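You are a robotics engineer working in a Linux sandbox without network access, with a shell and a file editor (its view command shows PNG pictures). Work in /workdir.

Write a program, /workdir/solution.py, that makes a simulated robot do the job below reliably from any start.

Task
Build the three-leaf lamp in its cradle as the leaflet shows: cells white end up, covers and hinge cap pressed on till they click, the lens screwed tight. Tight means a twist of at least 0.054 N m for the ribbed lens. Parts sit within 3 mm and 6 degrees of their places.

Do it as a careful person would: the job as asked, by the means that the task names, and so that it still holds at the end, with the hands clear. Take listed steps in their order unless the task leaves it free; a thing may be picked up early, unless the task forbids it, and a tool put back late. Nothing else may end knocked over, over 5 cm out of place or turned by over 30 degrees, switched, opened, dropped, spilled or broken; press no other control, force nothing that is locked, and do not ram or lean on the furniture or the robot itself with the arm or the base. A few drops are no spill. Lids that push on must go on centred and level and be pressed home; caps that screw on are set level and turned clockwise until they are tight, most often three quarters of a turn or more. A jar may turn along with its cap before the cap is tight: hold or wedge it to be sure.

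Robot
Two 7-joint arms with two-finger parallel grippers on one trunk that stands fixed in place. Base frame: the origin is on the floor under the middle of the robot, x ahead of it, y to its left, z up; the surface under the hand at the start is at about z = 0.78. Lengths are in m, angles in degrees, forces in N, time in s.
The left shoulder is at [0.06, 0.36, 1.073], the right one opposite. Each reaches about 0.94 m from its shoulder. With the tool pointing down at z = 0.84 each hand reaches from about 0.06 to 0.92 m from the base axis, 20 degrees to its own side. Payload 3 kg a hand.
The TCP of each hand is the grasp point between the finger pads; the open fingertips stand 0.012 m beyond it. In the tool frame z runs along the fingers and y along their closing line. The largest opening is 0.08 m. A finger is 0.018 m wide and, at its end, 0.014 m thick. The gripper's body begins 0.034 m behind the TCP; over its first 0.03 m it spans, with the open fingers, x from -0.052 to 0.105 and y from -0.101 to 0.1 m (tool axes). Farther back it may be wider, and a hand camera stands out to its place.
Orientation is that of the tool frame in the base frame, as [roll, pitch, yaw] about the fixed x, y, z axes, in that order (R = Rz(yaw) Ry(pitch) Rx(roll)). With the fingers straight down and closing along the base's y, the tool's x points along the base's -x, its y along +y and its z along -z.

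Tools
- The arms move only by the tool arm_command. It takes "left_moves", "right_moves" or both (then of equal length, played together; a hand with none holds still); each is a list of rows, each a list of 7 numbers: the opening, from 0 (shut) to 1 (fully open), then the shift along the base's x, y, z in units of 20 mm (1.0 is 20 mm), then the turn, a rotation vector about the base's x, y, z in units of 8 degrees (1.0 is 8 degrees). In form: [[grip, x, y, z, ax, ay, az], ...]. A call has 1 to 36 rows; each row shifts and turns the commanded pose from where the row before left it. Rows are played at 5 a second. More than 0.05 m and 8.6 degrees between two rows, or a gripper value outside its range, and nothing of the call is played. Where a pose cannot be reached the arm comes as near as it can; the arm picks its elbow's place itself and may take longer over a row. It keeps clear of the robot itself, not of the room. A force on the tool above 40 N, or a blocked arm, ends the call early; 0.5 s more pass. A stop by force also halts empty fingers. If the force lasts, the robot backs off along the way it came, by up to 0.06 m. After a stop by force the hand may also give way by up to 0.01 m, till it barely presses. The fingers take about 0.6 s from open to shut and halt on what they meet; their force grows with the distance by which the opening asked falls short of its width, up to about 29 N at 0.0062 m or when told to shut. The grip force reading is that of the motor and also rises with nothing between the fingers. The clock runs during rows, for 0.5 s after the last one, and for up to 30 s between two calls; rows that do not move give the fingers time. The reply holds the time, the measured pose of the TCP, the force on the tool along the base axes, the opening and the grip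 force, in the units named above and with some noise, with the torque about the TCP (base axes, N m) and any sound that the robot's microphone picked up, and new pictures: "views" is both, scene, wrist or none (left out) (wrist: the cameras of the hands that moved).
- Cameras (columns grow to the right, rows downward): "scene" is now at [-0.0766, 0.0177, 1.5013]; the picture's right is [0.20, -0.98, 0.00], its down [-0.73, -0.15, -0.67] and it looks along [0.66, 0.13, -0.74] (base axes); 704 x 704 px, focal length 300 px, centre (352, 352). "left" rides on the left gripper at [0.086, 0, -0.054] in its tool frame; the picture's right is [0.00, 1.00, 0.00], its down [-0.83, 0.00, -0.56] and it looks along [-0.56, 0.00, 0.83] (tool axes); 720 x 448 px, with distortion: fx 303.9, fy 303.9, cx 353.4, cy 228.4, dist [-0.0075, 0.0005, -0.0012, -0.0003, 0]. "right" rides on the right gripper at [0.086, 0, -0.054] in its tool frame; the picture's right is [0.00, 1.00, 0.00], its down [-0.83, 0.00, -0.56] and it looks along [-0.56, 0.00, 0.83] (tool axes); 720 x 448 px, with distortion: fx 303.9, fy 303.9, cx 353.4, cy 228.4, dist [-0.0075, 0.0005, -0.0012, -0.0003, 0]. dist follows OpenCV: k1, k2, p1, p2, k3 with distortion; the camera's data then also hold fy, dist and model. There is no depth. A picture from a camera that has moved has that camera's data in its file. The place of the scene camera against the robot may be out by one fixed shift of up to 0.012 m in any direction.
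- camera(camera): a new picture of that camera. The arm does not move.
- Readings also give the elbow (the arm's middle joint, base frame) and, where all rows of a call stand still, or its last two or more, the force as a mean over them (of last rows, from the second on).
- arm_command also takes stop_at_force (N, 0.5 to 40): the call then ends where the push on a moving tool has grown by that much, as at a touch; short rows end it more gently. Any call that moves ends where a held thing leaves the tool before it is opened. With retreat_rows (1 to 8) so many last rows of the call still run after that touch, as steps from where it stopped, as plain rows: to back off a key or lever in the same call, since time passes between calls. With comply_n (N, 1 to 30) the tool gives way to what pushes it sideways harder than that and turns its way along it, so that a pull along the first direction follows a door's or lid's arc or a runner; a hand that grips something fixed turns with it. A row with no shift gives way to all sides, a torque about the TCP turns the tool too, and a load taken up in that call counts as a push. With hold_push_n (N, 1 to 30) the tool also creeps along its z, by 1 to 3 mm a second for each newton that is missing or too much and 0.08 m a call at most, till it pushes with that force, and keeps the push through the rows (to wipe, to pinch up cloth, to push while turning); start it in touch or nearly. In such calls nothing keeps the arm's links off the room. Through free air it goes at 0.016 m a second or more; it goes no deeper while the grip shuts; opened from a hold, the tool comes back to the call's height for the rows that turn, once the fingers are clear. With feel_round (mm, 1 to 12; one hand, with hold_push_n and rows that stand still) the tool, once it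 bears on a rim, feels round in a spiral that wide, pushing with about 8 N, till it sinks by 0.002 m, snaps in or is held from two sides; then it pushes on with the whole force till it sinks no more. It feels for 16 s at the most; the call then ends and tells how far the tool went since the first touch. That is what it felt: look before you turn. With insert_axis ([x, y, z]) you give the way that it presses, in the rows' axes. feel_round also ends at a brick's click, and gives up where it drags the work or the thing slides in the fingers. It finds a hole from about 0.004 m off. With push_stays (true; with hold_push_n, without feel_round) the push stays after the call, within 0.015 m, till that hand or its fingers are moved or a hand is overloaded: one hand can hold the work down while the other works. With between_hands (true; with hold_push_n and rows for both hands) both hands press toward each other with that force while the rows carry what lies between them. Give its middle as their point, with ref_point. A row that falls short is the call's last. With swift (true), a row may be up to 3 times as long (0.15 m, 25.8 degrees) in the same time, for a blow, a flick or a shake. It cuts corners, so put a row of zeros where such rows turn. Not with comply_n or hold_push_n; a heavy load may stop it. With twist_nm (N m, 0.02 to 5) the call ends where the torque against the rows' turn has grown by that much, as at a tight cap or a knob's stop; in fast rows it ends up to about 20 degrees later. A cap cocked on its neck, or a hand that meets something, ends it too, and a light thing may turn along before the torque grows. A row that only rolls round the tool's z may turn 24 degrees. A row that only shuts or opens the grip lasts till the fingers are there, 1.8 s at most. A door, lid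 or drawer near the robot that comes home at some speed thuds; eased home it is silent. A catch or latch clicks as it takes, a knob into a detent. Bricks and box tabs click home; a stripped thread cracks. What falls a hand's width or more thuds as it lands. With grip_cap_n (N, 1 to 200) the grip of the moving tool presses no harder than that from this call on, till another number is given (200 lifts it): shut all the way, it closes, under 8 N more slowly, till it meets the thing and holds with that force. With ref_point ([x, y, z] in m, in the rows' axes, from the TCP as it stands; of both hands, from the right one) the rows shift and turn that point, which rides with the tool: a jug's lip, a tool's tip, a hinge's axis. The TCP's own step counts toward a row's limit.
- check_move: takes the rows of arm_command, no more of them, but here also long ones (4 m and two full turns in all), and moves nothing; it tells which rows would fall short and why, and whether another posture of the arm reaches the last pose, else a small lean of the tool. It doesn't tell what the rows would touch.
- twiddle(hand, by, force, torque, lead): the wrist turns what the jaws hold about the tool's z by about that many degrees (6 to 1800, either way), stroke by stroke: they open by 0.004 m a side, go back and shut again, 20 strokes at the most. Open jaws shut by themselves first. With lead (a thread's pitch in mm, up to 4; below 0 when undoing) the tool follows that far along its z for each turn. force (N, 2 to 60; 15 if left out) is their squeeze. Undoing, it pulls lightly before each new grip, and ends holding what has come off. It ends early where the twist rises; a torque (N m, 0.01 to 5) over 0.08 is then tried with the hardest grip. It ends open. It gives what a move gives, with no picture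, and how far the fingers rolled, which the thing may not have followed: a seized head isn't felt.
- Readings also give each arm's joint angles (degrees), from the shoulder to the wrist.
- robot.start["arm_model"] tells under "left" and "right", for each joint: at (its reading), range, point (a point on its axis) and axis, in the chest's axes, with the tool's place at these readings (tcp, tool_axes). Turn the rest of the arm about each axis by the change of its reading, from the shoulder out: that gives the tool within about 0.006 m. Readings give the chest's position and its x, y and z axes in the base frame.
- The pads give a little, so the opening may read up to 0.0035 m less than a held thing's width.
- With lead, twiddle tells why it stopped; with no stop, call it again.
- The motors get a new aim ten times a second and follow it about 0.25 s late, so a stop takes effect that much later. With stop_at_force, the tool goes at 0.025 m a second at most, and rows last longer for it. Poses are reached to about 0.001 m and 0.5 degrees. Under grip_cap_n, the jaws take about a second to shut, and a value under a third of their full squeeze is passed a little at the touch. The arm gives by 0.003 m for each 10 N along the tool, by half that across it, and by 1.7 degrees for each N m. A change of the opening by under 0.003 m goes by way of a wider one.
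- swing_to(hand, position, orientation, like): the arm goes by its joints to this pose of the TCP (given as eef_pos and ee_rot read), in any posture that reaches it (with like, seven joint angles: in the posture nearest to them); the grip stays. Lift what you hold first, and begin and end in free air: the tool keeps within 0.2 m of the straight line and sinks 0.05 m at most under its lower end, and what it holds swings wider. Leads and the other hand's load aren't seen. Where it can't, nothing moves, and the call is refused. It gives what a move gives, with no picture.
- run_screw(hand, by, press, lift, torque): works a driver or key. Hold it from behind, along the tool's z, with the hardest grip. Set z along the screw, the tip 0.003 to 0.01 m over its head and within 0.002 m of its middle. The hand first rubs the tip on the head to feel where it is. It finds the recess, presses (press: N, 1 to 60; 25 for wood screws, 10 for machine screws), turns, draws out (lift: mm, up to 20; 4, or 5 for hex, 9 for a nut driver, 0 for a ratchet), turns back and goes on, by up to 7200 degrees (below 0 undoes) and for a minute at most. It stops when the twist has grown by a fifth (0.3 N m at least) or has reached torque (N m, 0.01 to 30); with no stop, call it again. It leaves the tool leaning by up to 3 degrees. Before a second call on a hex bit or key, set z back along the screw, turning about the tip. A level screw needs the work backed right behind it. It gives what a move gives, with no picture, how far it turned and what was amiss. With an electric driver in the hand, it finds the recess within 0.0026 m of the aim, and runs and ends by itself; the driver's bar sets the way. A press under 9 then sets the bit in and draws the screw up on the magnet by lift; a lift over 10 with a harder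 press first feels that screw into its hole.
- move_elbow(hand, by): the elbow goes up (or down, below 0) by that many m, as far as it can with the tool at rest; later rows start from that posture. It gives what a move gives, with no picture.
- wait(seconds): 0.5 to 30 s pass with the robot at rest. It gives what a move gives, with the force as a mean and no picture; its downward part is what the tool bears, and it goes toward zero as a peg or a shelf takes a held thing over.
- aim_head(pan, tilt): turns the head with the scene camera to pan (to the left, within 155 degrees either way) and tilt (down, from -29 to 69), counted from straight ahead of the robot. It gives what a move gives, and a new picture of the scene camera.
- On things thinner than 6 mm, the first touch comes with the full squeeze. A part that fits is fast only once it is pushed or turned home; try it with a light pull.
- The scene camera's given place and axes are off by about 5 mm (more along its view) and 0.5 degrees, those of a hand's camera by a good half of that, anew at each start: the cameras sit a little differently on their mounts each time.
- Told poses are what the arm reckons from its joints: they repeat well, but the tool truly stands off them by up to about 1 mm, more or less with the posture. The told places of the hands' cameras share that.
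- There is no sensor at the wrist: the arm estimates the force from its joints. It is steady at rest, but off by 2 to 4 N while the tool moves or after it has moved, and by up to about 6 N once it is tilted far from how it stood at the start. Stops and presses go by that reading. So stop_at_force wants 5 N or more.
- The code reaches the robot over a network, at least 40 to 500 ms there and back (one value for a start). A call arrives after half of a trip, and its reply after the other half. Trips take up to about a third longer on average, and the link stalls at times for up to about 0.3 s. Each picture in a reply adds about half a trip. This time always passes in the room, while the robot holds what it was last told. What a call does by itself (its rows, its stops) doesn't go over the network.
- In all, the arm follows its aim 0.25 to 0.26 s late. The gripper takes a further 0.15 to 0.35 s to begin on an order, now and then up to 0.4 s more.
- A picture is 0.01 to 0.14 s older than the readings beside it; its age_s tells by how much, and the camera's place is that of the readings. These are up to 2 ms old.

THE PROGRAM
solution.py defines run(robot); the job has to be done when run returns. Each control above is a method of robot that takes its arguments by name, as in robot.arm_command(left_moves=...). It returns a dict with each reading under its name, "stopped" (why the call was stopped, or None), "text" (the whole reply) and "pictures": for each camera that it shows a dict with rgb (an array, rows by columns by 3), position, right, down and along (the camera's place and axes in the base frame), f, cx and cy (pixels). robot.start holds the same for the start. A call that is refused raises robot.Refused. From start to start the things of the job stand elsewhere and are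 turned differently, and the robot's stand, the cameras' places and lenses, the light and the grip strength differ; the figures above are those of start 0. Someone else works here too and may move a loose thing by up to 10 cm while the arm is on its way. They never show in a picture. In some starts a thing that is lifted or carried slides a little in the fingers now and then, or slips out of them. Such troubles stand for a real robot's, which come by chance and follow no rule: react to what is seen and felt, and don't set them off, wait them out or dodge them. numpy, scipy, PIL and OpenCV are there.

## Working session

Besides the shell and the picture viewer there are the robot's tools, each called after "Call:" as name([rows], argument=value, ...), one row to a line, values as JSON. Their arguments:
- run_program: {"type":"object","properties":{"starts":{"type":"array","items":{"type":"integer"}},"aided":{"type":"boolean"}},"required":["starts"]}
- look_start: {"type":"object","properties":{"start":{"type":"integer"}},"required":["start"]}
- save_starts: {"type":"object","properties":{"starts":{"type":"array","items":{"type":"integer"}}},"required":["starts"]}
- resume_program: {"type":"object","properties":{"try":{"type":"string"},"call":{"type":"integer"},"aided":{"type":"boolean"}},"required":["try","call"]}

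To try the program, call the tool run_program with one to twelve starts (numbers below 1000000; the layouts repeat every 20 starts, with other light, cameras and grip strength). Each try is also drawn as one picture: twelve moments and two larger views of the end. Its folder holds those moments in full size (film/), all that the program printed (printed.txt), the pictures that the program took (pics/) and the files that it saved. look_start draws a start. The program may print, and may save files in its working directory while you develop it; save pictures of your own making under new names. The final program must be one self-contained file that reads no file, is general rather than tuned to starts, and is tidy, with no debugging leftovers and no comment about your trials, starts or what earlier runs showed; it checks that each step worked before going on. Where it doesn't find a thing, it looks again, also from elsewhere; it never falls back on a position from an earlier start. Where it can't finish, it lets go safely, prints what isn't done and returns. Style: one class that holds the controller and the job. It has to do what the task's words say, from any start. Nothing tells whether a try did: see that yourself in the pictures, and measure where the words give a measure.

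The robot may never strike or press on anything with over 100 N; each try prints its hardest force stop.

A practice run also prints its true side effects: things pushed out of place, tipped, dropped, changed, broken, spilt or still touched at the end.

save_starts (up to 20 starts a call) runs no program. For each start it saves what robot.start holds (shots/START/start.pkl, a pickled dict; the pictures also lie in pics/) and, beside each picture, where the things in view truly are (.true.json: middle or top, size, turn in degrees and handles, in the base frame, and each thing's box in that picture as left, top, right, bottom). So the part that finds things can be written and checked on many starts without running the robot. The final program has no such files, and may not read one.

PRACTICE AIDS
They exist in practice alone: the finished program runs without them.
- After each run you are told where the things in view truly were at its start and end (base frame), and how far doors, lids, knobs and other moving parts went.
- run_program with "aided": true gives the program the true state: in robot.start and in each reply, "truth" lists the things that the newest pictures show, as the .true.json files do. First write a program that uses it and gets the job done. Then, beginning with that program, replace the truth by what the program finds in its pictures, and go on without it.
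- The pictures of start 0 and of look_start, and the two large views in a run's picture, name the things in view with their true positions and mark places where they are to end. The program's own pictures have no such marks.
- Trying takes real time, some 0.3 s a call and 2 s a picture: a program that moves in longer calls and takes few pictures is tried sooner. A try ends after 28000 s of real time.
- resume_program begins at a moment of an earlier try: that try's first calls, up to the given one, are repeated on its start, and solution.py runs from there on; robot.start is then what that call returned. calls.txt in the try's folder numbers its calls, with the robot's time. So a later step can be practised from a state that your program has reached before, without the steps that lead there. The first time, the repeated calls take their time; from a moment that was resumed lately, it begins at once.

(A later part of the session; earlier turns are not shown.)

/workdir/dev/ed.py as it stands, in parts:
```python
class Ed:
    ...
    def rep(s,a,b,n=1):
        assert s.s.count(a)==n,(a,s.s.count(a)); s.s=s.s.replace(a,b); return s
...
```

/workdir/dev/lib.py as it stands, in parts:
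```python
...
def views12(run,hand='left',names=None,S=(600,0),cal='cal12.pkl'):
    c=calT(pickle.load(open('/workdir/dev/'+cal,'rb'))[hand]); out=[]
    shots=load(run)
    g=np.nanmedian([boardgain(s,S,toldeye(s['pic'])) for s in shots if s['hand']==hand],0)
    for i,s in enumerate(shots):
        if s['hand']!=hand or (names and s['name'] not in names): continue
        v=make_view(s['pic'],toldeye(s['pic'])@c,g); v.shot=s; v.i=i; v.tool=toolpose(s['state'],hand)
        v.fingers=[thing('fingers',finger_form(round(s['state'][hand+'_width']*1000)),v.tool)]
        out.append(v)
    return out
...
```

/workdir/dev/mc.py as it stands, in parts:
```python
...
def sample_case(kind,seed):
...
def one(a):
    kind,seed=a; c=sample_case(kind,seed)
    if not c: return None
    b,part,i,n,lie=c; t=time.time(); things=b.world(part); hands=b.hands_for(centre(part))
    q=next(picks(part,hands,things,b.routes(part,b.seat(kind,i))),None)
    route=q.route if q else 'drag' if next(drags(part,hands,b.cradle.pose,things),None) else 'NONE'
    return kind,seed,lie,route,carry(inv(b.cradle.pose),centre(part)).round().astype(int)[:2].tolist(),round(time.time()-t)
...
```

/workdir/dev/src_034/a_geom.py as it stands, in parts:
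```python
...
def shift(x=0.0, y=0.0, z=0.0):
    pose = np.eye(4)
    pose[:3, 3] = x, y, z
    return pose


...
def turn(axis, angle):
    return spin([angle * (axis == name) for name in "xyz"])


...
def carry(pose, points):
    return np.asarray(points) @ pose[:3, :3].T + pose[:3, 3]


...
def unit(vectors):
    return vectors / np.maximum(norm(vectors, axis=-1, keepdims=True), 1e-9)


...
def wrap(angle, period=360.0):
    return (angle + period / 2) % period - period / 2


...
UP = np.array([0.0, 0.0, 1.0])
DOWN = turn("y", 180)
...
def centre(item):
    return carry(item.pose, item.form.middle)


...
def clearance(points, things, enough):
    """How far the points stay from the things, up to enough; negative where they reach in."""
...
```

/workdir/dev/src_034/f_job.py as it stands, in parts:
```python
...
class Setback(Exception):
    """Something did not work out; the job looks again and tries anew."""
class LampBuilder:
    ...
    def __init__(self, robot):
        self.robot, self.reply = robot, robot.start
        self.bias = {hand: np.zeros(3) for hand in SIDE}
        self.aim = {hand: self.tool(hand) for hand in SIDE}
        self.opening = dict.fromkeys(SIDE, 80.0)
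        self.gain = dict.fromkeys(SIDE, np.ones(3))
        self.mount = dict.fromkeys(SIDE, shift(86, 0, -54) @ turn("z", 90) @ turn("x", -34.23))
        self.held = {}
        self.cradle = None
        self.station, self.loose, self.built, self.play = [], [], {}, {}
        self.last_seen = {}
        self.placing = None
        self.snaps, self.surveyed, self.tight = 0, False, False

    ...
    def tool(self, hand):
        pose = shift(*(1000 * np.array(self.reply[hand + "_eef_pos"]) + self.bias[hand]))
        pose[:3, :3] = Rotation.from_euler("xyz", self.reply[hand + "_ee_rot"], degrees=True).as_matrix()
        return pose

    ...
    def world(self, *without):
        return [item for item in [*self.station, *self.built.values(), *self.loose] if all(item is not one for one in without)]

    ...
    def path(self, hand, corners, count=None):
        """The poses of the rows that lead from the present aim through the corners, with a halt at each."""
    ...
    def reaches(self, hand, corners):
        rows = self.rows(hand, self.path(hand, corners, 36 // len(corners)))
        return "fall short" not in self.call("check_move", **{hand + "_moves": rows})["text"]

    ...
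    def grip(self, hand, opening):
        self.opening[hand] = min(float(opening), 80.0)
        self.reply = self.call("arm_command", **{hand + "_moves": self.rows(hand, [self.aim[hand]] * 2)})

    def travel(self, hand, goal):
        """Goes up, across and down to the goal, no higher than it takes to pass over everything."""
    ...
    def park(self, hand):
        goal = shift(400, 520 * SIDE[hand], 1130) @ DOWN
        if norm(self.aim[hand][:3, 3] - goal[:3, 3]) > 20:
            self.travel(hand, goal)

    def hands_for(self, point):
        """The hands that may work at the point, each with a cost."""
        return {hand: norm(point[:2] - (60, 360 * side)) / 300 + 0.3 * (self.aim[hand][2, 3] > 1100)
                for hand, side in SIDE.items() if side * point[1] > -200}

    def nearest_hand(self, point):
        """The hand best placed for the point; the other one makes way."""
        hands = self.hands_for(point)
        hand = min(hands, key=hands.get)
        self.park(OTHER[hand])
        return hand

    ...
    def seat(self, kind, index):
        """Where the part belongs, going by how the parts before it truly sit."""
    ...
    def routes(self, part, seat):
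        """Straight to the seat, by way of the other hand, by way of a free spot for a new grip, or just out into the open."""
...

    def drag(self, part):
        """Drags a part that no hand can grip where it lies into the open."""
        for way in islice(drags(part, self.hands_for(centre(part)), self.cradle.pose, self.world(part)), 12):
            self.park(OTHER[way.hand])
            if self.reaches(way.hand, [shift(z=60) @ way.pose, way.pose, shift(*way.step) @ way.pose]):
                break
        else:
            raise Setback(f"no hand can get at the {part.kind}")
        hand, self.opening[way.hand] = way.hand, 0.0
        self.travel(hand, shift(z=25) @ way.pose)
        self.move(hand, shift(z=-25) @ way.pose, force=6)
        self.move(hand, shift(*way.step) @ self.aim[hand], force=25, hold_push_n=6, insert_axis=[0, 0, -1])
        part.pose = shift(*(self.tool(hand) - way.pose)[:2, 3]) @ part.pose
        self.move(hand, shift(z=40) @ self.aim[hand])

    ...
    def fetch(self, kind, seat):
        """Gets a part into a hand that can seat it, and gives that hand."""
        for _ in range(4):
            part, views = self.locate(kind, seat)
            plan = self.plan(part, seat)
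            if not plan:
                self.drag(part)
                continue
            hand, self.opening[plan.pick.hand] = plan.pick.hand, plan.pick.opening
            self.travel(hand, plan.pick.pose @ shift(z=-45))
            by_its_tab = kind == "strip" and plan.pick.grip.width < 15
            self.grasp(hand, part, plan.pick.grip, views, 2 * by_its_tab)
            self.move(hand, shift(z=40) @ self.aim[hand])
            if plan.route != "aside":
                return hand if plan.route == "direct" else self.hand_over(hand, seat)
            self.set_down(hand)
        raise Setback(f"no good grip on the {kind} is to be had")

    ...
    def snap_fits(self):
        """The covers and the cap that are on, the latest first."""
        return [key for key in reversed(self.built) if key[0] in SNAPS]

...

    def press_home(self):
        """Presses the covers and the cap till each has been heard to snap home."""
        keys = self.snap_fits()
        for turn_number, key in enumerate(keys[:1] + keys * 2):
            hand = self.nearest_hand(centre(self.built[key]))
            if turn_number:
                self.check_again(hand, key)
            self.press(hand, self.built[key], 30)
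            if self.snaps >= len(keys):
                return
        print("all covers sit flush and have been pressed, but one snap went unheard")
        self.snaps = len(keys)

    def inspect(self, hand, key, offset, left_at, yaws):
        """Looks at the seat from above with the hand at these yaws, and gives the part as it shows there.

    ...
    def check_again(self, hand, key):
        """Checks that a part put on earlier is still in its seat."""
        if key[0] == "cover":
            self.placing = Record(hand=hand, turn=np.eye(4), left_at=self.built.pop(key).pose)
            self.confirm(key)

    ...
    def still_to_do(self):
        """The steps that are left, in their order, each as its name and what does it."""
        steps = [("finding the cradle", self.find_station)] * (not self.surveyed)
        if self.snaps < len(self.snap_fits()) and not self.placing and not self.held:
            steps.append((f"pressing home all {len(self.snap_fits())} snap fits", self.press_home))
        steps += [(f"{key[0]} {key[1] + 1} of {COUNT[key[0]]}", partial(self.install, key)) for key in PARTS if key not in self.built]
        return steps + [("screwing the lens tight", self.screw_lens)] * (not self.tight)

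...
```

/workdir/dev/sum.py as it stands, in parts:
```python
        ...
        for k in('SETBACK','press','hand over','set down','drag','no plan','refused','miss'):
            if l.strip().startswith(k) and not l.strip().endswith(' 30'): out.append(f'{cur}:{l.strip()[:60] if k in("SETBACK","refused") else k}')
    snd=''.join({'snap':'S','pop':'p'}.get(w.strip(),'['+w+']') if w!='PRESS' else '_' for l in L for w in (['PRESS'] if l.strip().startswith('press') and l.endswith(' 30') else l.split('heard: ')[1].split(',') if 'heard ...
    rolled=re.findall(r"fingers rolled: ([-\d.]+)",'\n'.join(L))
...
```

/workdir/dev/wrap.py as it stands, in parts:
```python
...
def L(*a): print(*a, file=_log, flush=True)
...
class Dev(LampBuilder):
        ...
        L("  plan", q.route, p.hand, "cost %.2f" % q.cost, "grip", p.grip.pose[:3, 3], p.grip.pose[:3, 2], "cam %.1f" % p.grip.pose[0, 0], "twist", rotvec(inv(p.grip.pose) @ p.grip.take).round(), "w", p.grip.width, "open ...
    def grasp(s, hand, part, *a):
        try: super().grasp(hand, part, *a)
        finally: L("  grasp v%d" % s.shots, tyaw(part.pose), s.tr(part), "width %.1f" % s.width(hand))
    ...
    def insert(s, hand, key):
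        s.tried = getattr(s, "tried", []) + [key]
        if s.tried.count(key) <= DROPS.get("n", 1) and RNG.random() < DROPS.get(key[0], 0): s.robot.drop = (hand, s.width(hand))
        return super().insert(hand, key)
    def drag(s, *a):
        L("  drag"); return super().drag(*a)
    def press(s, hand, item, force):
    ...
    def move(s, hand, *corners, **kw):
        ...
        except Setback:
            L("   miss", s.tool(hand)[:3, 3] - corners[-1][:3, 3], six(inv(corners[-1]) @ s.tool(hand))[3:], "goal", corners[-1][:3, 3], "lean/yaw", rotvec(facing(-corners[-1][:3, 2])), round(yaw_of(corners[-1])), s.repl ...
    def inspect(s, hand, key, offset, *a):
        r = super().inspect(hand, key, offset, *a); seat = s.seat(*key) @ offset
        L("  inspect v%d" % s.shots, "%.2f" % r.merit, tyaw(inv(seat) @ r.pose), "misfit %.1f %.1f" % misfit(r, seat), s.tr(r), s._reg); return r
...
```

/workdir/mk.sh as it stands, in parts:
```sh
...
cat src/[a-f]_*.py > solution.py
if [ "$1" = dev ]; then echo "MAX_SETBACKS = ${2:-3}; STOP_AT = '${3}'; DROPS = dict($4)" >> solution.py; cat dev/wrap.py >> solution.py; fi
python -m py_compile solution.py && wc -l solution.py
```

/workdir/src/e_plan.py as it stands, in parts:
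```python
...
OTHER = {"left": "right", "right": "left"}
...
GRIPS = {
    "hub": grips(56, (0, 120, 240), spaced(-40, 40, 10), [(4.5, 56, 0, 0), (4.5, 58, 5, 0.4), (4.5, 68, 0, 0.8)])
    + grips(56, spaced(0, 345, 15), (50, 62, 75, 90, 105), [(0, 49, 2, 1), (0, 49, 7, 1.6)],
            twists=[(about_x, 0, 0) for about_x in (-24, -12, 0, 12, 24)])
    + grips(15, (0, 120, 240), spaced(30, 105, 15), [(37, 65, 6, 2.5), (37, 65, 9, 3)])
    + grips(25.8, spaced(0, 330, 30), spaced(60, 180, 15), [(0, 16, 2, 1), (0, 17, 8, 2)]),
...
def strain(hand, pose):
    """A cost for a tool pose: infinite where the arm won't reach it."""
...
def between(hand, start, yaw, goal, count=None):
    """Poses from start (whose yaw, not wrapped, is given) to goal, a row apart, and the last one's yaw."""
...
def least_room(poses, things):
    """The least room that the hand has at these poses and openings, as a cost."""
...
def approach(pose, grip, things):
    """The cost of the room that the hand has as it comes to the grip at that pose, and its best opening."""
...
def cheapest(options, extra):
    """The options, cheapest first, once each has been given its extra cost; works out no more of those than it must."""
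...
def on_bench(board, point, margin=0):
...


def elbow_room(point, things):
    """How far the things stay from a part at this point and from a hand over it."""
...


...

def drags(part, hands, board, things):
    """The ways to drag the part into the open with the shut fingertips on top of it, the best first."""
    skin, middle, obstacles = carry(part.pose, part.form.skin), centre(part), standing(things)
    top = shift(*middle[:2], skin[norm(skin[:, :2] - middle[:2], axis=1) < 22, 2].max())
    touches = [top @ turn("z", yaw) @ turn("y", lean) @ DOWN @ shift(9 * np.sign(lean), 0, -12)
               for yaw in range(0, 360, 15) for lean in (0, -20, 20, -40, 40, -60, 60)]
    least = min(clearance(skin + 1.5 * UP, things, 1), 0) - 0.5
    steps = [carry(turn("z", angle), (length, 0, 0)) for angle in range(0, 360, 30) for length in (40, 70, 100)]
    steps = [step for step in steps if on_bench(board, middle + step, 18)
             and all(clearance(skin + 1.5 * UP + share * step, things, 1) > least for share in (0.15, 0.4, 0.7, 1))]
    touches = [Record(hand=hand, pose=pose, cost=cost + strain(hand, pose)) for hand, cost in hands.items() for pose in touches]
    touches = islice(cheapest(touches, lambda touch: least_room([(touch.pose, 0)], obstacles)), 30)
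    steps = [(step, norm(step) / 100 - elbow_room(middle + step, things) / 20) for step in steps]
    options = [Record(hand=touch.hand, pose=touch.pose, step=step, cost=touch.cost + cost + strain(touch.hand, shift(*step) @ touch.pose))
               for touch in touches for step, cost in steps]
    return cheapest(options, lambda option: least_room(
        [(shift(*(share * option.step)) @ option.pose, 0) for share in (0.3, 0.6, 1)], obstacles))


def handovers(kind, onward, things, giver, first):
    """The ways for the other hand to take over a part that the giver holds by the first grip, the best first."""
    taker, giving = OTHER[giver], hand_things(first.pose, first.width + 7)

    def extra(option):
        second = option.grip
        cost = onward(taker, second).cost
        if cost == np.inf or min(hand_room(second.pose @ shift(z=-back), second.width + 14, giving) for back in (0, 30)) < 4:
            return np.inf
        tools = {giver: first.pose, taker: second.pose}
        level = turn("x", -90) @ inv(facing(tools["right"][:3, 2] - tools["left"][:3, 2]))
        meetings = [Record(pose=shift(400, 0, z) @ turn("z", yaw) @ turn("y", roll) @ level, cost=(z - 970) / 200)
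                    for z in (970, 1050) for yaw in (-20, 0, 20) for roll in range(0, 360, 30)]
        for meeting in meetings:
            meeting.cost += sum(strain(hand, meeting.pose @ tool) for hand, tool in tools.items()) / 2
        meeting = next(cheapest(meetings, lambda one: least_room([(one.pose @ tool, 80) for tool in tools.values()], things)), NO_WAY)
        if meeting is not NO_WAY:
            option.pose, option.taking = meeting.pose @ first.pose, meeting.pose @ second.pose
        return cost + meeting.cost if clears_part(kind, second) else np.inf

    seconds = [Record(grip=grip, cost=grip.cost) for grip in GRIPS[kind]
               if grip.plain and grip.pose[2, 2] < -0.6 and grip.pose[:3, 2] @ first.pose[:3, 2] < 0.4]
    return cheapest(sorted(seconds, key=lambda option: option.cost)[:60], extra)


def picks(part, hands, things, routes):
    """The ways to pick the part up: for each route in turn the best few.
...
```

View /workdir/v/a.png

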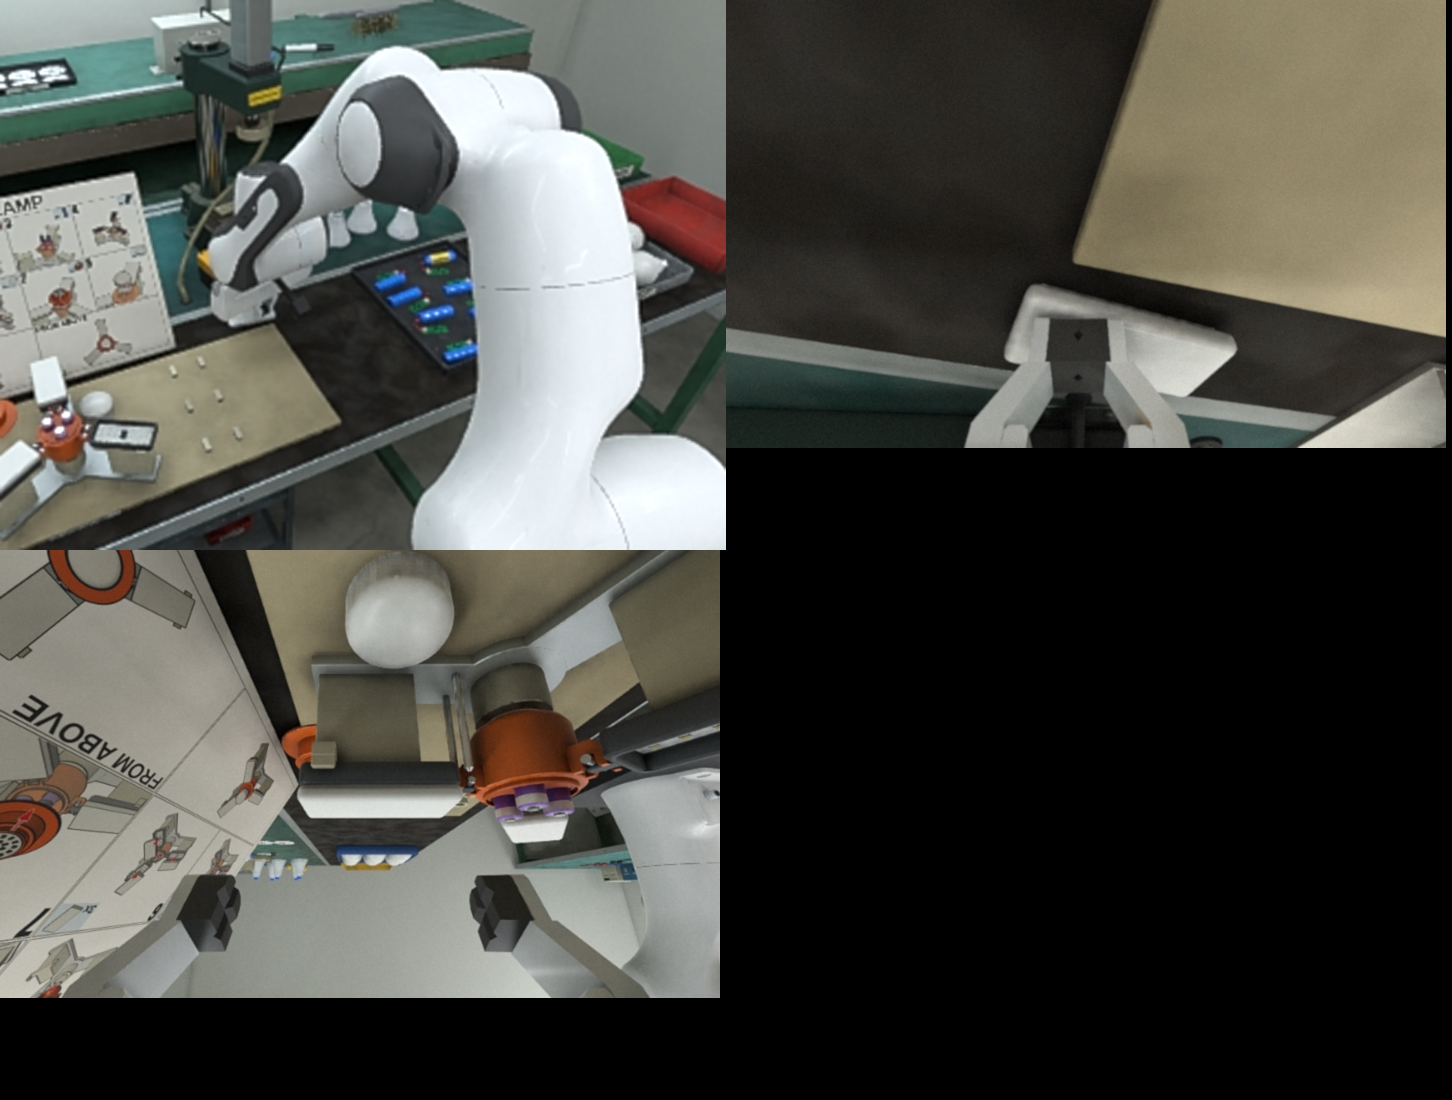

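```bash
cd /workdir/dev; cat > /tmp/e4.py <<'E'
import sys; sys.path.insert(0,'/workdir/dev')
from ed import Ed
with Ed('src/e_plan.py') as e:
    e.between('def drags(','def handovers(','''def slides(part, board, things):
    """The directions and distances in which the part can slide, each with a cost for where it ends."""
    skin = carry(part.pose, part.form.skin) + 1.5 * UP
    least = min(clearance(skin, things, 1), 0) - 0.5
    simple = [grip for grip in GRIPS[part.kind] if grip.plain and grip.cost < 6 and part.pose[2, :3] @ grip.take[:3, 2] < -0.9]
    for angle, length in product(range(0, 360, 30), (30, 60, 90, 130)):
        step = carry(turn("z", angle), (length, 0, 0))
        end = centre(part) + step
        if on_bench(board, end, 18) and all(clearance(skin + share * step, things, 1) > least for share in np.linspace(0.1, 1, 6)):
            gripped = any(approach(shift(*step) @ part.pose @ grip.take, grip, things)[0] < 1 for grip in simple[::3])
            yield angle, step, length / 100 - elbow_room(end, things) / 30 + 4 * (not gripped)


def shoves(part, hands, board, things):
    """The ways to slide the part into the open with the shut fingertips, behind it or else on top of it, the best first."""
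    def extra(way):
        start = least_room([(shift(z=up) @ way.pose, 0) for up in (0, 25)], things + [part] * (not way.on_top))
        return start if start == np.inf else least_room([(shift(*(share * way.step)) @ way.pose, 0) for share in (0.3, 0.6, 1)], things)

    ways = []
    for angle, step, cost in slides(part, board, things):
        frame = shift(*centre(part)) @ turn("z", angle)
        x, y, z = carry(inv(frame) @ part.pose, part.form.skin).T
        points = [((0, 0, z[np.hypot(x, y) < 22].max()), True)]
        points += [((x[(abs(y) < 18) & (z > level)].min() - gap, 0, level), False)
                   for level in z.min() + np.array([3.5, 10, 20]) if level < z[abs(y) < 18].max() - 1.5 for gap in (6, 18)]
        for (point, on_top), yaw, lean in product(points, range(0, 360, 30), (0, -25, 25, -50, 50)):
            pose = frame @ shift(*point) @ turn("z", yaw) @ turn("y", lean) @ DOWN @ shift(9 * np.sign(lean), 0, -12)
            ways += [Record(hand=hand, pose=pose, step=step + 6 * unit(step), on_top=on_top,
                            cost=cost + more + 5 * on_top + (strain(hand, pose) + strain(hand, shift(*step) @ pose)) / 2)
                     for hand, more in hands.items()]
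    return cheapest(ways, extra)


''')
with Ed('src/f_job.py') as e:
    e.between('    def drag(self','    def grasp(','''    def shove(self, part):
        """Slides a part that no hand can grip where it lies into the open."""
        for way in islice(shoves(part, self.hands_for(centre(part)), self.cradle.pose, self.world(part)), 20):
            self.park(OTHER[way.hand])
            if self.reaches(way.hand, [shift(z=60) @ way.pose, way.pose, shift(*way.step) @ way.pose]):
                break
        else:
            raise Setback(f"no hand can get at the {part.kind}")
        hand, self.opening[way.hand] = way.hand, 0.0
        self.travel(hand, shift(z=25) @ way.pose)
        self.move(hand, shift(z=-25 * way.on_top) @ way.pose, force=6)
        if way.on_top:
            self.move(hand, shift(*way.step) @ self.aim[hand], force=15, hold_push_n=4, insert_axis=[0, 0, -1])
        else:
            self.move(hand, shift(*way.step) @ self.aim[hand], force=7)
        gone = (self.tool(hand) - way.pose)[:3, 3] * (1, 1, 0)
        part.pose = shift(*gone) @ part.pose
        self.move(hand, shift(*(40 * UP - 4 * unit(gone))) @ self.aim[hand])

''')
    e.rep('self.drag(part)','self.shove(part)')
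    e.rep('self.snaps, self.surveyed, self.tight = 0, False, False','self.snaps, self.pressed = 0, 0\n        self.surveyed, self.tight = False, False')
    e.between('    def press_home(','    def inspect(','''    def press_home(self):
        """Presses the latest cover or the cap firmly, and the others too till each has been heard to snap home."""
        keys = self.snap_fits()
        for count, key in enumerate(keys[:1] + keys * 2):
            hand = self.nearest_hand(centre(self.built[key]))
            if count:
                self.check_again(hand, key)
            self.press(hand, self.built[key], 30 if count else 25)
            if self.snaps >= len(keys):
                break
        else:
            print("all snap fits sit flush and have been pressed again, but one snap went unheard")
        self.snaps = self.pressed = len(keys)

''')
    e.rep('if self.snaps < len(self.snap_fits()) and not','if min(self.snaps, self.pressed) < len(self.snap_fits()) and not')
with Ed('dev/wrap.py') as e:
    e.rep('''    def drag(s, *a):
        L("  drag"); return super().drag(*a)''','''    def shove(s, *a):
        L("  drag"); t = time.process_time(); super().shove(*a); L("   shoved, cpu %.0f" % (time.process_time() - t))''')
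with Ed('dev/sum.py') as e:
    e.rep("not l.strip().endswith(' 30')","not l.strip().endswith(' 25')").rep("l.endswith(' 30')","l.endswith((' 30',' 25'))")
with Ed('dev/mc.py') as e:
    e.rep("route=q.route if q else 'drag' if next(drags(part,hands,b.cradle.pose,things),None) else 'NONE'","w=None if q else next(shoves(part,hands,b.cradle.pose,things),None); route=q.route if q else ('drag' if w.on_top else 'shove') if w else 'NONE'")
E
python /tmp/e4.py; cat > t68.py <<'E'
from mc import *
def two(a):
    kind,seed=a; b,part,i,n,lie=sample_case(kind,seed); out=[]; t=time.time()
    for k in range(3):
        things=b.world(part); hands=b.hands_for(centre(part)); t1=time.time()
        w=next(shoves(part,hands,b.cradle.pose,things),None)
        if not w: out.append('NONE'); break
        out.append(('top' if w.on_top else 'behind',w.step[:2].round().astype(int).tolist(),ly(w.pose),round(time.time()-t1)))
        part.pose=shift(*(w.step-6*unit(w.step)))@part.pose
        q=next(picks(part,hands,things,b.routes(part,b.seat(kind,i))),None)
        if q: out.append('%s %.0f'%(q.route,q.cost)); break
    return kind,seed,out
if __name__=='__main__':
    from multiprocessing import Pool
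    C=[('hub',4),('hub',52),('leaf',91)]+[('cover',s) for s in(19,39,40,42)]+[('cap',s) for s in(9,17,66,84)]+[('lens',s) for s in(75,93,94)]+[('strip',s) for s in(2,3,16,60,77)]+[('cell',s) for s in(5,13,17,23,48,95)]
    with Pool(2) as p:
        for r in p.imap(two,C): print(r,flush=True)
E
timeout 560 python t68.py
```

```text
('hub', 4, [('top', [57, 33], 'lean [0. 0.] yaw -60', 16), 'direct 5'])
('hub', 52, [('behind', [0, 36], 'lean [0. 0.] yaw -90', 2), 'direct 7'])
('leaf', 91, [('behind', [0, -96], 'lean [  0. -25.] yaw -0', 11), 'direct 4'])
('cover', 19, [('behind', [-83, -48], 'lean [  0. -50.] yaw 180', 9), 'direct 3'])
('cover', 39, [('top', [-83, -48], 'lean [  0. -25.] yaw 0', 9), 'direct 3'])
('cover', 40, [('behind', [-136, 0], 'lean [0. 0.] yaw 60', 6), 'direct 3'])
('cover', 42, [('behind', [0, 66], 'lean [  0. -25.] yaw -0', 9), 'direct 5'])
('cap', 9, ['NONE'])
('cap', 17, ['NONE'])
('cap', 66, [('top', [33, 57], 'lean [-43.  25.] yaw 60', 23), 'direct 2'])
('cap', 84, [('top', [-18, 31], 'lean [-43. -25.] yaw 120', 25), 'direct 3'])
('lens', 75, [('top', [0, -66], 'lean [25. -0.] yaw 90', 20), 'direct 3'])
('lens', 93, ['NONE'])
('lens', 94, [('top', [-31, -18], 'lean [0. 0.] yaw 0', 11), 'direct 3'])
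('strip', 2, [('behind', [-33, -57], 'lean [ 43. -25.] yaw -120', 3), 'direct 8'])
('strip', 3, [('behind', [31, -18], 'lean [13. 22.] yaw -30', 4), 'direct 9'])
('strip', 16, [('behind', [-18, 31], 'lean [0. 0.] yaw 60', 1), ('behind', [18, -31], 'lean [22. 12.] yaw 120', 2), ('behind', [-18, 31], 'lean [0. 0.] yaw 60', 1)])
('strip', 60, ['NONE'])
('strip', 77, [('behind', [48, -83], 'lean [  0. -25.] yaw 0', 1), 'direct 9'])
('cell', 5, [('behind', [18, -31], 'lean [-43.  25.] yaw 60', 18), 'NONE'])
('cell', 13, [('behind', [31, -18], 'lean [-43.  25.] yaw 60', 23), 'NONE'])
('cell', 17, ['NONE'])
('cell', 23, ['NONE'])
('cell', 48, [('behind', [0, 36], 'lean [-12. -22.] yaw -30', 1), ('behind', [0, 36], 'lean [0. 0.] yaw -0', 2), ('behind', [0, -36], 'lean [0. 0.] yaw -0', 2)])
('cell', 95, [('behind', [18, 31], 'lean [0. 0.] yaw 30', 7), 'aside 10'])
```

```bash
cd /workdir; ls; cat mk.sh; wc -l src/*; ls runs | tail -5
```

```text
__pycache__
dev
mk.sh
pics
runs
shots
solution.py
src
start0
v
#!/bin/bash
# usage: mk.sh dev [max setbacks] [stop at kind] | final
cd /workdir
cat src/[a-f]_*.py > solution.py
if [ "$1" = dev ]; then echo "MAX_SETBACKS = ${2:-3}; STOP_AT = '${3}'; DROPS = dict($4)" >> solution.py; cat dev/wrap.py >> solution.py; fi
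python -m py_compile solution.py && wc -l solution.py
  238 src/a_geom.py
  117 src/b_models.py
  191 src/c_vision.py
  212 src/d_detect.py
  351 src/e_plan.py
  713 src/f_job.py
 1822 total
035_start70
035_start71
035_start73
036_start61
037_start73
```

```bash
cd /workdir; cat src/a_geom.py src/b_models.py
```

```text
"""Builds the three-leaf lamp in its cradle with two arms and their hand cameras.

Lengths are in mm and angles in degrees. A pose is a 4 x 4 matrix in the base frame.
Every part is modelled as a few convex solids; the same models serve to find the parts in
pictures, to measure how they sit in the fingers, and to keep the hands clear of things.
"""
from collections import Counter
from contextlib import suppress
from functools import lru_cache, partial
from itertools import islice, product
from types import SimpleNamespace as Record

import cv2
import numpy as np
from numpy.linalg import inv, norm
from scipy.spatial import ConvexHull
from scipy.spatial.transform import Rotation


# ---------------------------------------------------------------- poses

def shift(x=0.0, y=0.0, z=0.0):
    pose = np.eye(4)
    pose[:3, 3] = x, y, z
    return pose


def spin(vector):
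    """The turn about the origin by a rotation vector."""
    pose = np.eye(4)
    pose[:3, :3] = cv2.Rodrigues(np.radians(np.asarray(vector, float)))[0]
    return pose


def turn(axis, angle):
    return spin([angle * (axis == name) for name in "xyz"])


def rotvec(pose):
    return Rotation.from_matrix(pose[:3, :3]).as_rotvec(degrees=True)


def carry(pose, points):
    return np.asarray(points) @ pose[:3, :3].T + pose[:3, 3]


def placed(pose, point):
    """The orientation of pose, at point."""
    return shift(*(np.asarray(point) - pose[:3, 3])) @ pose


def angle_between(a, b):
    return np.degrees(np.arctan2(norm(np.cross(a, b)), np.dot(a, b)))


def unit(vectors):
    return vectors / np.maximum(norm(vectors, axis=-1, keepdims=True), 1e-9)


def heading(vector):
    return np.degrees(np.arctan2(vector[1], vector[0]))


def wrap(angle, period=360.0):
    return (angle + period / 2) % period - period / 2


def facing(direction):
    """The shortest turn that takes z to the direction."""
    return spin(unit(np.cross(UP, direction) + (1e-8, 0, 0)) * angle_between(UP, direction))


UP = np.array([0.0, 0.0, 1.0])
DOWN = turn("y", 180)


# ---------------------------------------------------------------- solids

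COLOURS = ["any", "orange", "purple", "white", "dark", "tan", "bright"]


def solid(points, colour=None, hides=True):
    """A convex solid. Without a colour its edges are not looked for in pictures."""
    return Record(points=np.asarray(points, float), colour=colour, hides=hides)


def box(xs, ys, zs, colour=None):
    return solid([(x, y, z) for x in xs for y in ys for z in zs], colour)


def ring(radius, z, sides=36):
    angles = np.linspace(0, 2 * np.pi, sides, endpoint=False)
    radius *= 2 / (1 + np.cos(np.pi / sides))
    return np.c_[radius * np.cos(angles), radius * np.sin(angles), np.full(sides, z)]


def lathe(profile, colour=None, sides=36, hides=True):
    return solid(np.vstack([ring(radius, z, sides) for radius, z in profile]), colour, hides)


def outline(length, width, corner, z):
    """A rectangle with round corners."""
    arc = [(np.cos(a), np.sin(a)) for a in np.linspace(0, np.pi / 2, 4)]
    quarter = np.array([(length / 2 + corner * (c - 1), width / 2 + corner * (s - 1), z) for c, s in arc])
    half = np.vstack([quarter, quarter[::-1] * (-1, 1, 1)])
    return np.vstack([half, half * (-1, -1, 1)])


def slab(length, width, corner, profile, colour, hides=True):
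    layers = [outline(length - 2 * inset, width - 2 * inset, corner - inset, z) for inset, z in profile]
    return solid(np.vstack(layers), colour, hides)


def moved(pose, solids):
    return [solid(carry(pose, s.points), s.colour, s.hides) for s in solids]


def threefold(solids):
    return [s for angle in (0, 120, 240) for s in moved(turn("z", angle), solids)]


def loop(points, normal=UP):
    """A closed line that shows on a face, as edges."""
    return [(a, b, normal, normal) for a, b in zip(points, np.roll(points, -1, axis=0))]


def hull_edges(hull):
    for face, neighbours in enumerate(hull.neighbors):
        for corner, other in enumerate(neighbours):
            first, second = hull.equations[[face, other], :3]
            if other > face and first @ second < 0.99999:
                a, b = hull.points[np.delete(hull.simplices[face], corner)]
                yield a, b, first, second


def edge_points(edges, colour):
    """Rows of point, step along the edge, the normals of its two faces, and colour."""
    rows = [np.empty((0, 13))]
    for a, b, first, second in edges:
        count = max(1, round(norm(b - a) / 1.2))
        points = a + np.outer((np.arange(count) + 0.5) / count, b - a)
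        rows.append(np.c_[points, np.tile(np.r_[(b - a) / count, first, second, COLOURS.index(colour)], (count, 1))])
    return np.vstack(rows)


def flush(rows, hull):
    """Which edge points show no edge, because the hull carries one of their faces on."""
    def inside(one, two):
        points = rows[:, :3] + 0.3 * (one * rows[:, 6:9] + two * rows[:, 9:12])
        return (points @ hull.equations[:, :3].T + hull.equations[:, 3]).max(1) < 0

    return (inside(1, -1) | inside(-1, 1)) & ~inside(1, 1)


def skin(hull, spacing):
    """Points spread over the faces of a hull."""
    points = []
    for corners in hull.points[hull.simplices]:
        apex = np.argmax(norm(np.roll(corners, 1, 0) - np.roll(corners, -1, 0), axis=1))
        a, b, c = np.roll(corners, -apex, 0)
        u, v = np.meshgrid(*(np.linspace(0, 1, int(norm(p - a) / spacing) + 2) for p in (b, c)))
        points.append(a + np.c_[u[u + v < 1.001], v[u + v < 1.001]] @ np.array([b - a, c - a]))
    points = np.vstack(points)
    return points[np.unique((points / (0.6 * spacing)).round(), axis=0, return_index=True)[1]]


def shape(solids, marks=(), mark_colour="any", spacing=3.0):
    """Solids and marks, with their planes, points along their edges and points on their skin."""
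    hulls = [ConvexHull(s.points) for s in solids]
    rows = [edge_points(marks, mark_colour)]
    for s, hull in zip(solids, hulls):
        if s.colour:
            own = edge_points(hull_edges(hull), s.colour)
            for other, other_hull in zip(solids, hulls):
                if other is not s and other.colour == s.colour:
                    own = own[~flush(own, other_hull)]
            rows.append(own)
    rows = np.vstack(rows)
    bend = (rows[:, 6:9] * rows[:, 9:12]).sum(1)
    planes = [np.unique(hull.equations.round(4), axis=0) for s, hull in zip(solids, hulls) if s.hides]
    corners = np.vstack([s.points for s in solids])
    middle = (corners.min(0) + corners.max(0)) / 2 * (0, 0, 1)
    return Record(
        solids=solids, corners=corners, low=corners.min(0), high=corners.max(0), middle=middle,
        radius=norm(corners - middle, axis=1).max(),
        planes=np.vstack(planes).astype(np.float32), starts=np.cumsum([0] + [len(p) for p in planes[:-1]]),
        points=rows[:, :3], steps=rows[:, 3:6], first=rows[:, 6:9], second=rows[:, 9:12], colours=rows[:, 12],
        sharp=(bend < 0.6) | (bend > 0.99999), main=np.bincount(rows[:, 12].astype(int), minlength=1).argmax(),
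        skin=np.vstack([skin(hull, spacing) for hull in hulls]) if spacing else corners)


def thing(kind, form, pose):
    return Record(kind=kind, form=form, pose=pose, merit=0.7, flat=False, refusals=0)


def centre(item):
    return carry(item.pose, item.form.middle)


def distances(form, points):
    """How far points (in the frame of the form) lie outside it; negative inside."""
    heights = points.astype(np.float32) @ form.planes[:, :3].T + form.planes[:, 3]
    return np.maximum.reduceat(heights, form.starts, axis=1).min(1)


def hidden(points, eye, item, margin):
    """Which points the item, grown by margin, hides from the eye."""
    back = inv(item.pose)
    points, eye, form = carry(back, points), carry(back, eye), item.form
    rays, to_middle = points - eye, form.middle - eye
    along = np.clip(rays @ to_middle / (rays * rays).sum(1), 0, 1)
    result = norm(along[:, None] * rays - to_middle, axis=1) < form.radius + 1
    if result.any():
        near = points[result].astype(np.float32) @ form.planes[:, :3].T + form.planes[:, 3] - margin
        far = (form.planes[:, :3] @ eye + form.planes[:, 3] - margin).astype(np.float32)
        cross = near / np.where(near == far, 1, near - far)
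        enter = np.where(near > 0, np.where(far > 0, 2, cross), 0)
        leave = np.where(far > 0, np.where(near > 0, -1, cross), 1)
        result[result] = (np.maximum.reduceat(enter, form.starts, axis=1)
                          < np.minimum.reduceat(leave, form.starts, axis=1)).any(1)
    return result


def overlap(item, other):
    """The share of the item that lies within the other's bounds."""
    points = carry(inv(other.pose) @ item.pose, 0.7 * item.form.skin + 0.3 * item.form.middle)
    return ((points > other.form.low) & (points < other.form.high)).all(1).mean()


def clearance(points, things, enough):
    """How far the points stay from the things, up to enough; negative where they reach in."""
    least = enough
    for item in things:
        local = carry(inv(item.pose), points)
        local = local[((local > item.form.low - enough) & (local < item.form.high + enough)).all(1)]
        if len(local):
            least = min(least, float(distances(item.form, local).min()))
    return least


# ---------------------------------------------------------------- models

def hub_form():
    fork = []
    for ys in ((4.6, 7.5), (-7.5, -4.6)):
        foot = [(x, y, z) for y in ys for x, z in ((26, 58.6), (37.7, 58.6), (41.5, 62.4), (41.5, 65.6), (26, 65.6))]
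        fork += [solid(foot, "orange"), box((26, 32.2), ys, (65.6, 72.4), "orange"), box((36, 41.5), ys, (65.6, 72.4), "orange")]
    body = [(15.2, 27), (25.7, 34.8), (28, 39.4), (28, 71.8)]
    holes = [edge for angle in (60, 180, 300) for edge in loop(carry(turn("z", angle) @ shift(x=14.5), ring(7.4, 71.8, 20)))]
    return shape([lathe([(4.5, 0), (12.9, 7.5), (12.9, 27)], "any", 24), lathe(body),
                  lathe(body + [(24.2, 75)], "orange", hides=False), *threefold(fork)], holes + loop(ring(22.9, 75)))


def cell_form():
    return shape([lathe([(5.8, 0), (7, 1.2), (7, 42.6)], "purple", 24), lathe([(7, 42.6), (7, 47.2)], "white", 24),
                  lathe([(7, 47.2), (7, 48), (6.6, 48.4)], "purple", 24)], loop(ring(4.6, 48.4, 20)), spacing=2)


def leaf_form():
    walls = [box((-41, 41), (17.5 * s, 19.5 * s), (1, 12.5)) for s in (-1, 1)]
    walls += [box((39.5 * s, 41.5 * s), (-18, 18), (1, 12.5)) for s in (-1, 1)]
    pin = moved(shift(50.8, 0, 7.5) @ turn("x", 90), [lathe([(1.5, 3.8 * s), (1.5, 9.1 * s)], "white", 12) for s in (-1, 1)])
    body = slab(84, 40, 4.5, [(2.7, 0), (0.8, 0.8), (0, 2.7), (0, 12.3), (0.7, 13)], "dark", hides=False)
    return shape([body, box((-40, 40), (-18, 18), (0.5, 3)), box((41.9, 54.6), (-3.8, 3.8), (4.3, 11.4), "dark"), *walls, *pin],
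                 loop(outline(77.4, 33.4, 2, 12.8)))


def strip_form():
    return shape([box((-37, 37), (-15, 15), (0, 1.6), "white"), box((-4, 4), (-6, 6), (1.6, 5.2), "dark")])


def cover_form():
    return shape([slab(84, 40, 3.2, [(1.7, 4), (0.5, 4.5), (0, 5.7), (0, 10.5), (0.75, 12.25), (2.5, 13)], "white"),
                  box((-38, 38), (-16, 16), (0, 4), "white")])


def cap_form():
    return shape([lathe([(41, 0), (41, 2)], "orange", 48), lathe([(26.9, 2), (26.9, 18), (26, 19)], "orange"),
                  lathe([(22.1, 19), (22.1, 25.6)], "orange"), lathe([(19.6, 25.6), (19.6, 26.3)], "white")],
                 loop(ring(24.5, 0), -UP))


def lens_form():
    return shape([lathe([(25.5, 0), (25.5, 16.3), (23.8, 19.6), (19, 23.3), (11, 25.4), (3, 26)], "white")],
                 loop(ring(22.5, 0), -UP))


def cradle_form():
    arm = [box((22, 124), (-19.9, 19.9), (7.7, 8), "white"), box((62.3, 120), (-12.9, 12.9), (8, 69.2), "tan"),
           box((108.3, 120), (-24.3, 24.3), (62, 69.2), "tan"),
           *(box((108.3, 120), (21.3 * s, 24.3 * s), (69.2, 75.2), "tan") for s in (-1, 1))]
    pins = [s for y in (-11, 11) for s in moved(shift(36.2, y), [lathe([(2.4, 8), (2.4, 71)], "any", 10)])]
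    return shape([lathe([(34, 7.7), (34, 8)], "white"), lathe([(21.9, 8), (21.9, 34)], "tan"), *pins, *threefold(arm)],
                 loop(ring(13.4, 34)))


def finger_solids(opening):
    tip = list(product((-9, 9), (0, 14.5), (-6, 12)))
    link = [(x, y, z) for x in (-10, 10) for y, z in ((8, -6), (14.5, -6), (27, -22), (27, -34), (11, -34), (11, -22))]
    return [solid(np.add(points, (0, opening / 2, 0)) * (1, side, 1)) for points in (tip, link) for side in (-1, 1)]


@lru_cache(maxsize=None)
def finger_form(opening):
    return shape(finger_solids(opening), spacing=3.5)


def body_form():
    """The gripper's body with its cameras and the wrist, in the tool frame."""
    def prism(section, half_width):
        return solid([(x, y, z) for x, z in section for y in (-half_width, half_width)])

    return shape([prism([(x * side, z) for x, z in ((17, -34), (22, -48), (22, -105)) for side in (-1, 1)], 101),
                  box((-31, 31), (-45, 45), (-105, -70)), box((-52, -20), (-17, 17), (-85, -46)),
                  prism([(97, -50), (77, -63), (111, -70), (91, -84)], 17), prism([(85, -66), (91, -76), (20, -88), (28, -104)], 6),
                  lathe([(46, -250), (46, -105)], sides=10), box((-30, 30), (-95, 95), (-150, -105))], spacing=8)


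def pad_form(opening):
    """The borders of the black finger pads as the hand's camera sees them."""
    lines = [((9, 9.3, -5), (9, 9.3, 7.5), (1, 1, 0)), ((7, 8.75, -6), (-8, 8.75, -6), (0, 1, -1.5)),
             ((9, 0, 8.55), (9, 8, 8.55), (1, 0, 0.9)), ((-9.3, 1, -6), (-9.3, 7.5, -6), (-0.4, 0, -1))]
    marks = [((np.add(a, (0, opening / 2, 0))) * side, np.add(b, (0, opening / 2, 0)) * side, *[unit(out * side)] * 2)
             for a, b, out in lines for side in np.array([(1, 1, 1), (1, -1, 1)])]
    return shape([box((-1, 1), (-1, 1), (-1, 1))], marks, "dark")


def holders_form():
    rings = [s for x, y, radius, top in ((82, 208, 19.8, 24), (-48, 155, 11.4, 16), (-48, 200, 11.4, 16), (-48, 245, 11.4, 16))
             for s in moved(shift(x, y), [lathe([(radius, 0), (radius, top)], "tan", 20)])]
    risers = [box((x - 10, x + 10), (y - 5, y + 5), (0, 9.5), "tan") for x in (-54, 24, 102) for y in (-229, -181)]
    return shape(rings + risers, spacing=None)


def leaflet_form():
    face = [(x, y, z) for y in (-210, 210) for x, z in ((0, 0), (0, 4), (167, 265), (171, 263), (6, 0))]
    return shape([solid(face, "white"), box((3, 190), (-210, 210), (0, 2), "white")], spacing=None)


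def surroundings_form():
    """The press, its button and the trays of other work, all to be kept clear of."""
    return shape([box((255, 560), (-570, -380), (-8, 500)), box((256, 336), (-382, -301), (-8, 59)),
                  box((277, 315), (-360, -322), (59, 80)), box((233, 258), (-362, -330), (-8, 30)),
                  box((262, 340), (-310, -255), (-8, 65)),
                  box((-100, 240), (-900, -575), (-8, 30)), box((-100, 240), (765, 1000), (-8, 90)),
                  box((320, 700), (330, 1000), (-8, 65))], spacing=None)


FORMS = {
    "hub": hub_form(), "cell": cell_form(), "leaf": leaf_form(), "strip": strip_form(), "cover": cover_form(),
    "cap": cap_form(), "lens": lens_form(), "cradle": cradle_form(), "holders": holders_form(),
    "body": body_form(), "pads": pad_form(80), "leaflet": leaflet_form(), "surroundings": surroundings_form(),
    "board": shape([box((-96, 144), (-380, 380), (-8, 0), "tan"), box((-96, 144), (-380, 380), (-60, 0))], spacing=None),
    "bench": shape([box((-135, 700), (-1000, 1000), (-80, -8))], spacing=None),
    "rails": shape([box(xs, (-1000, 1000), (-9, -8), "white") for xs in ((-150, -131), (223, 245))], spacing=None)}
```

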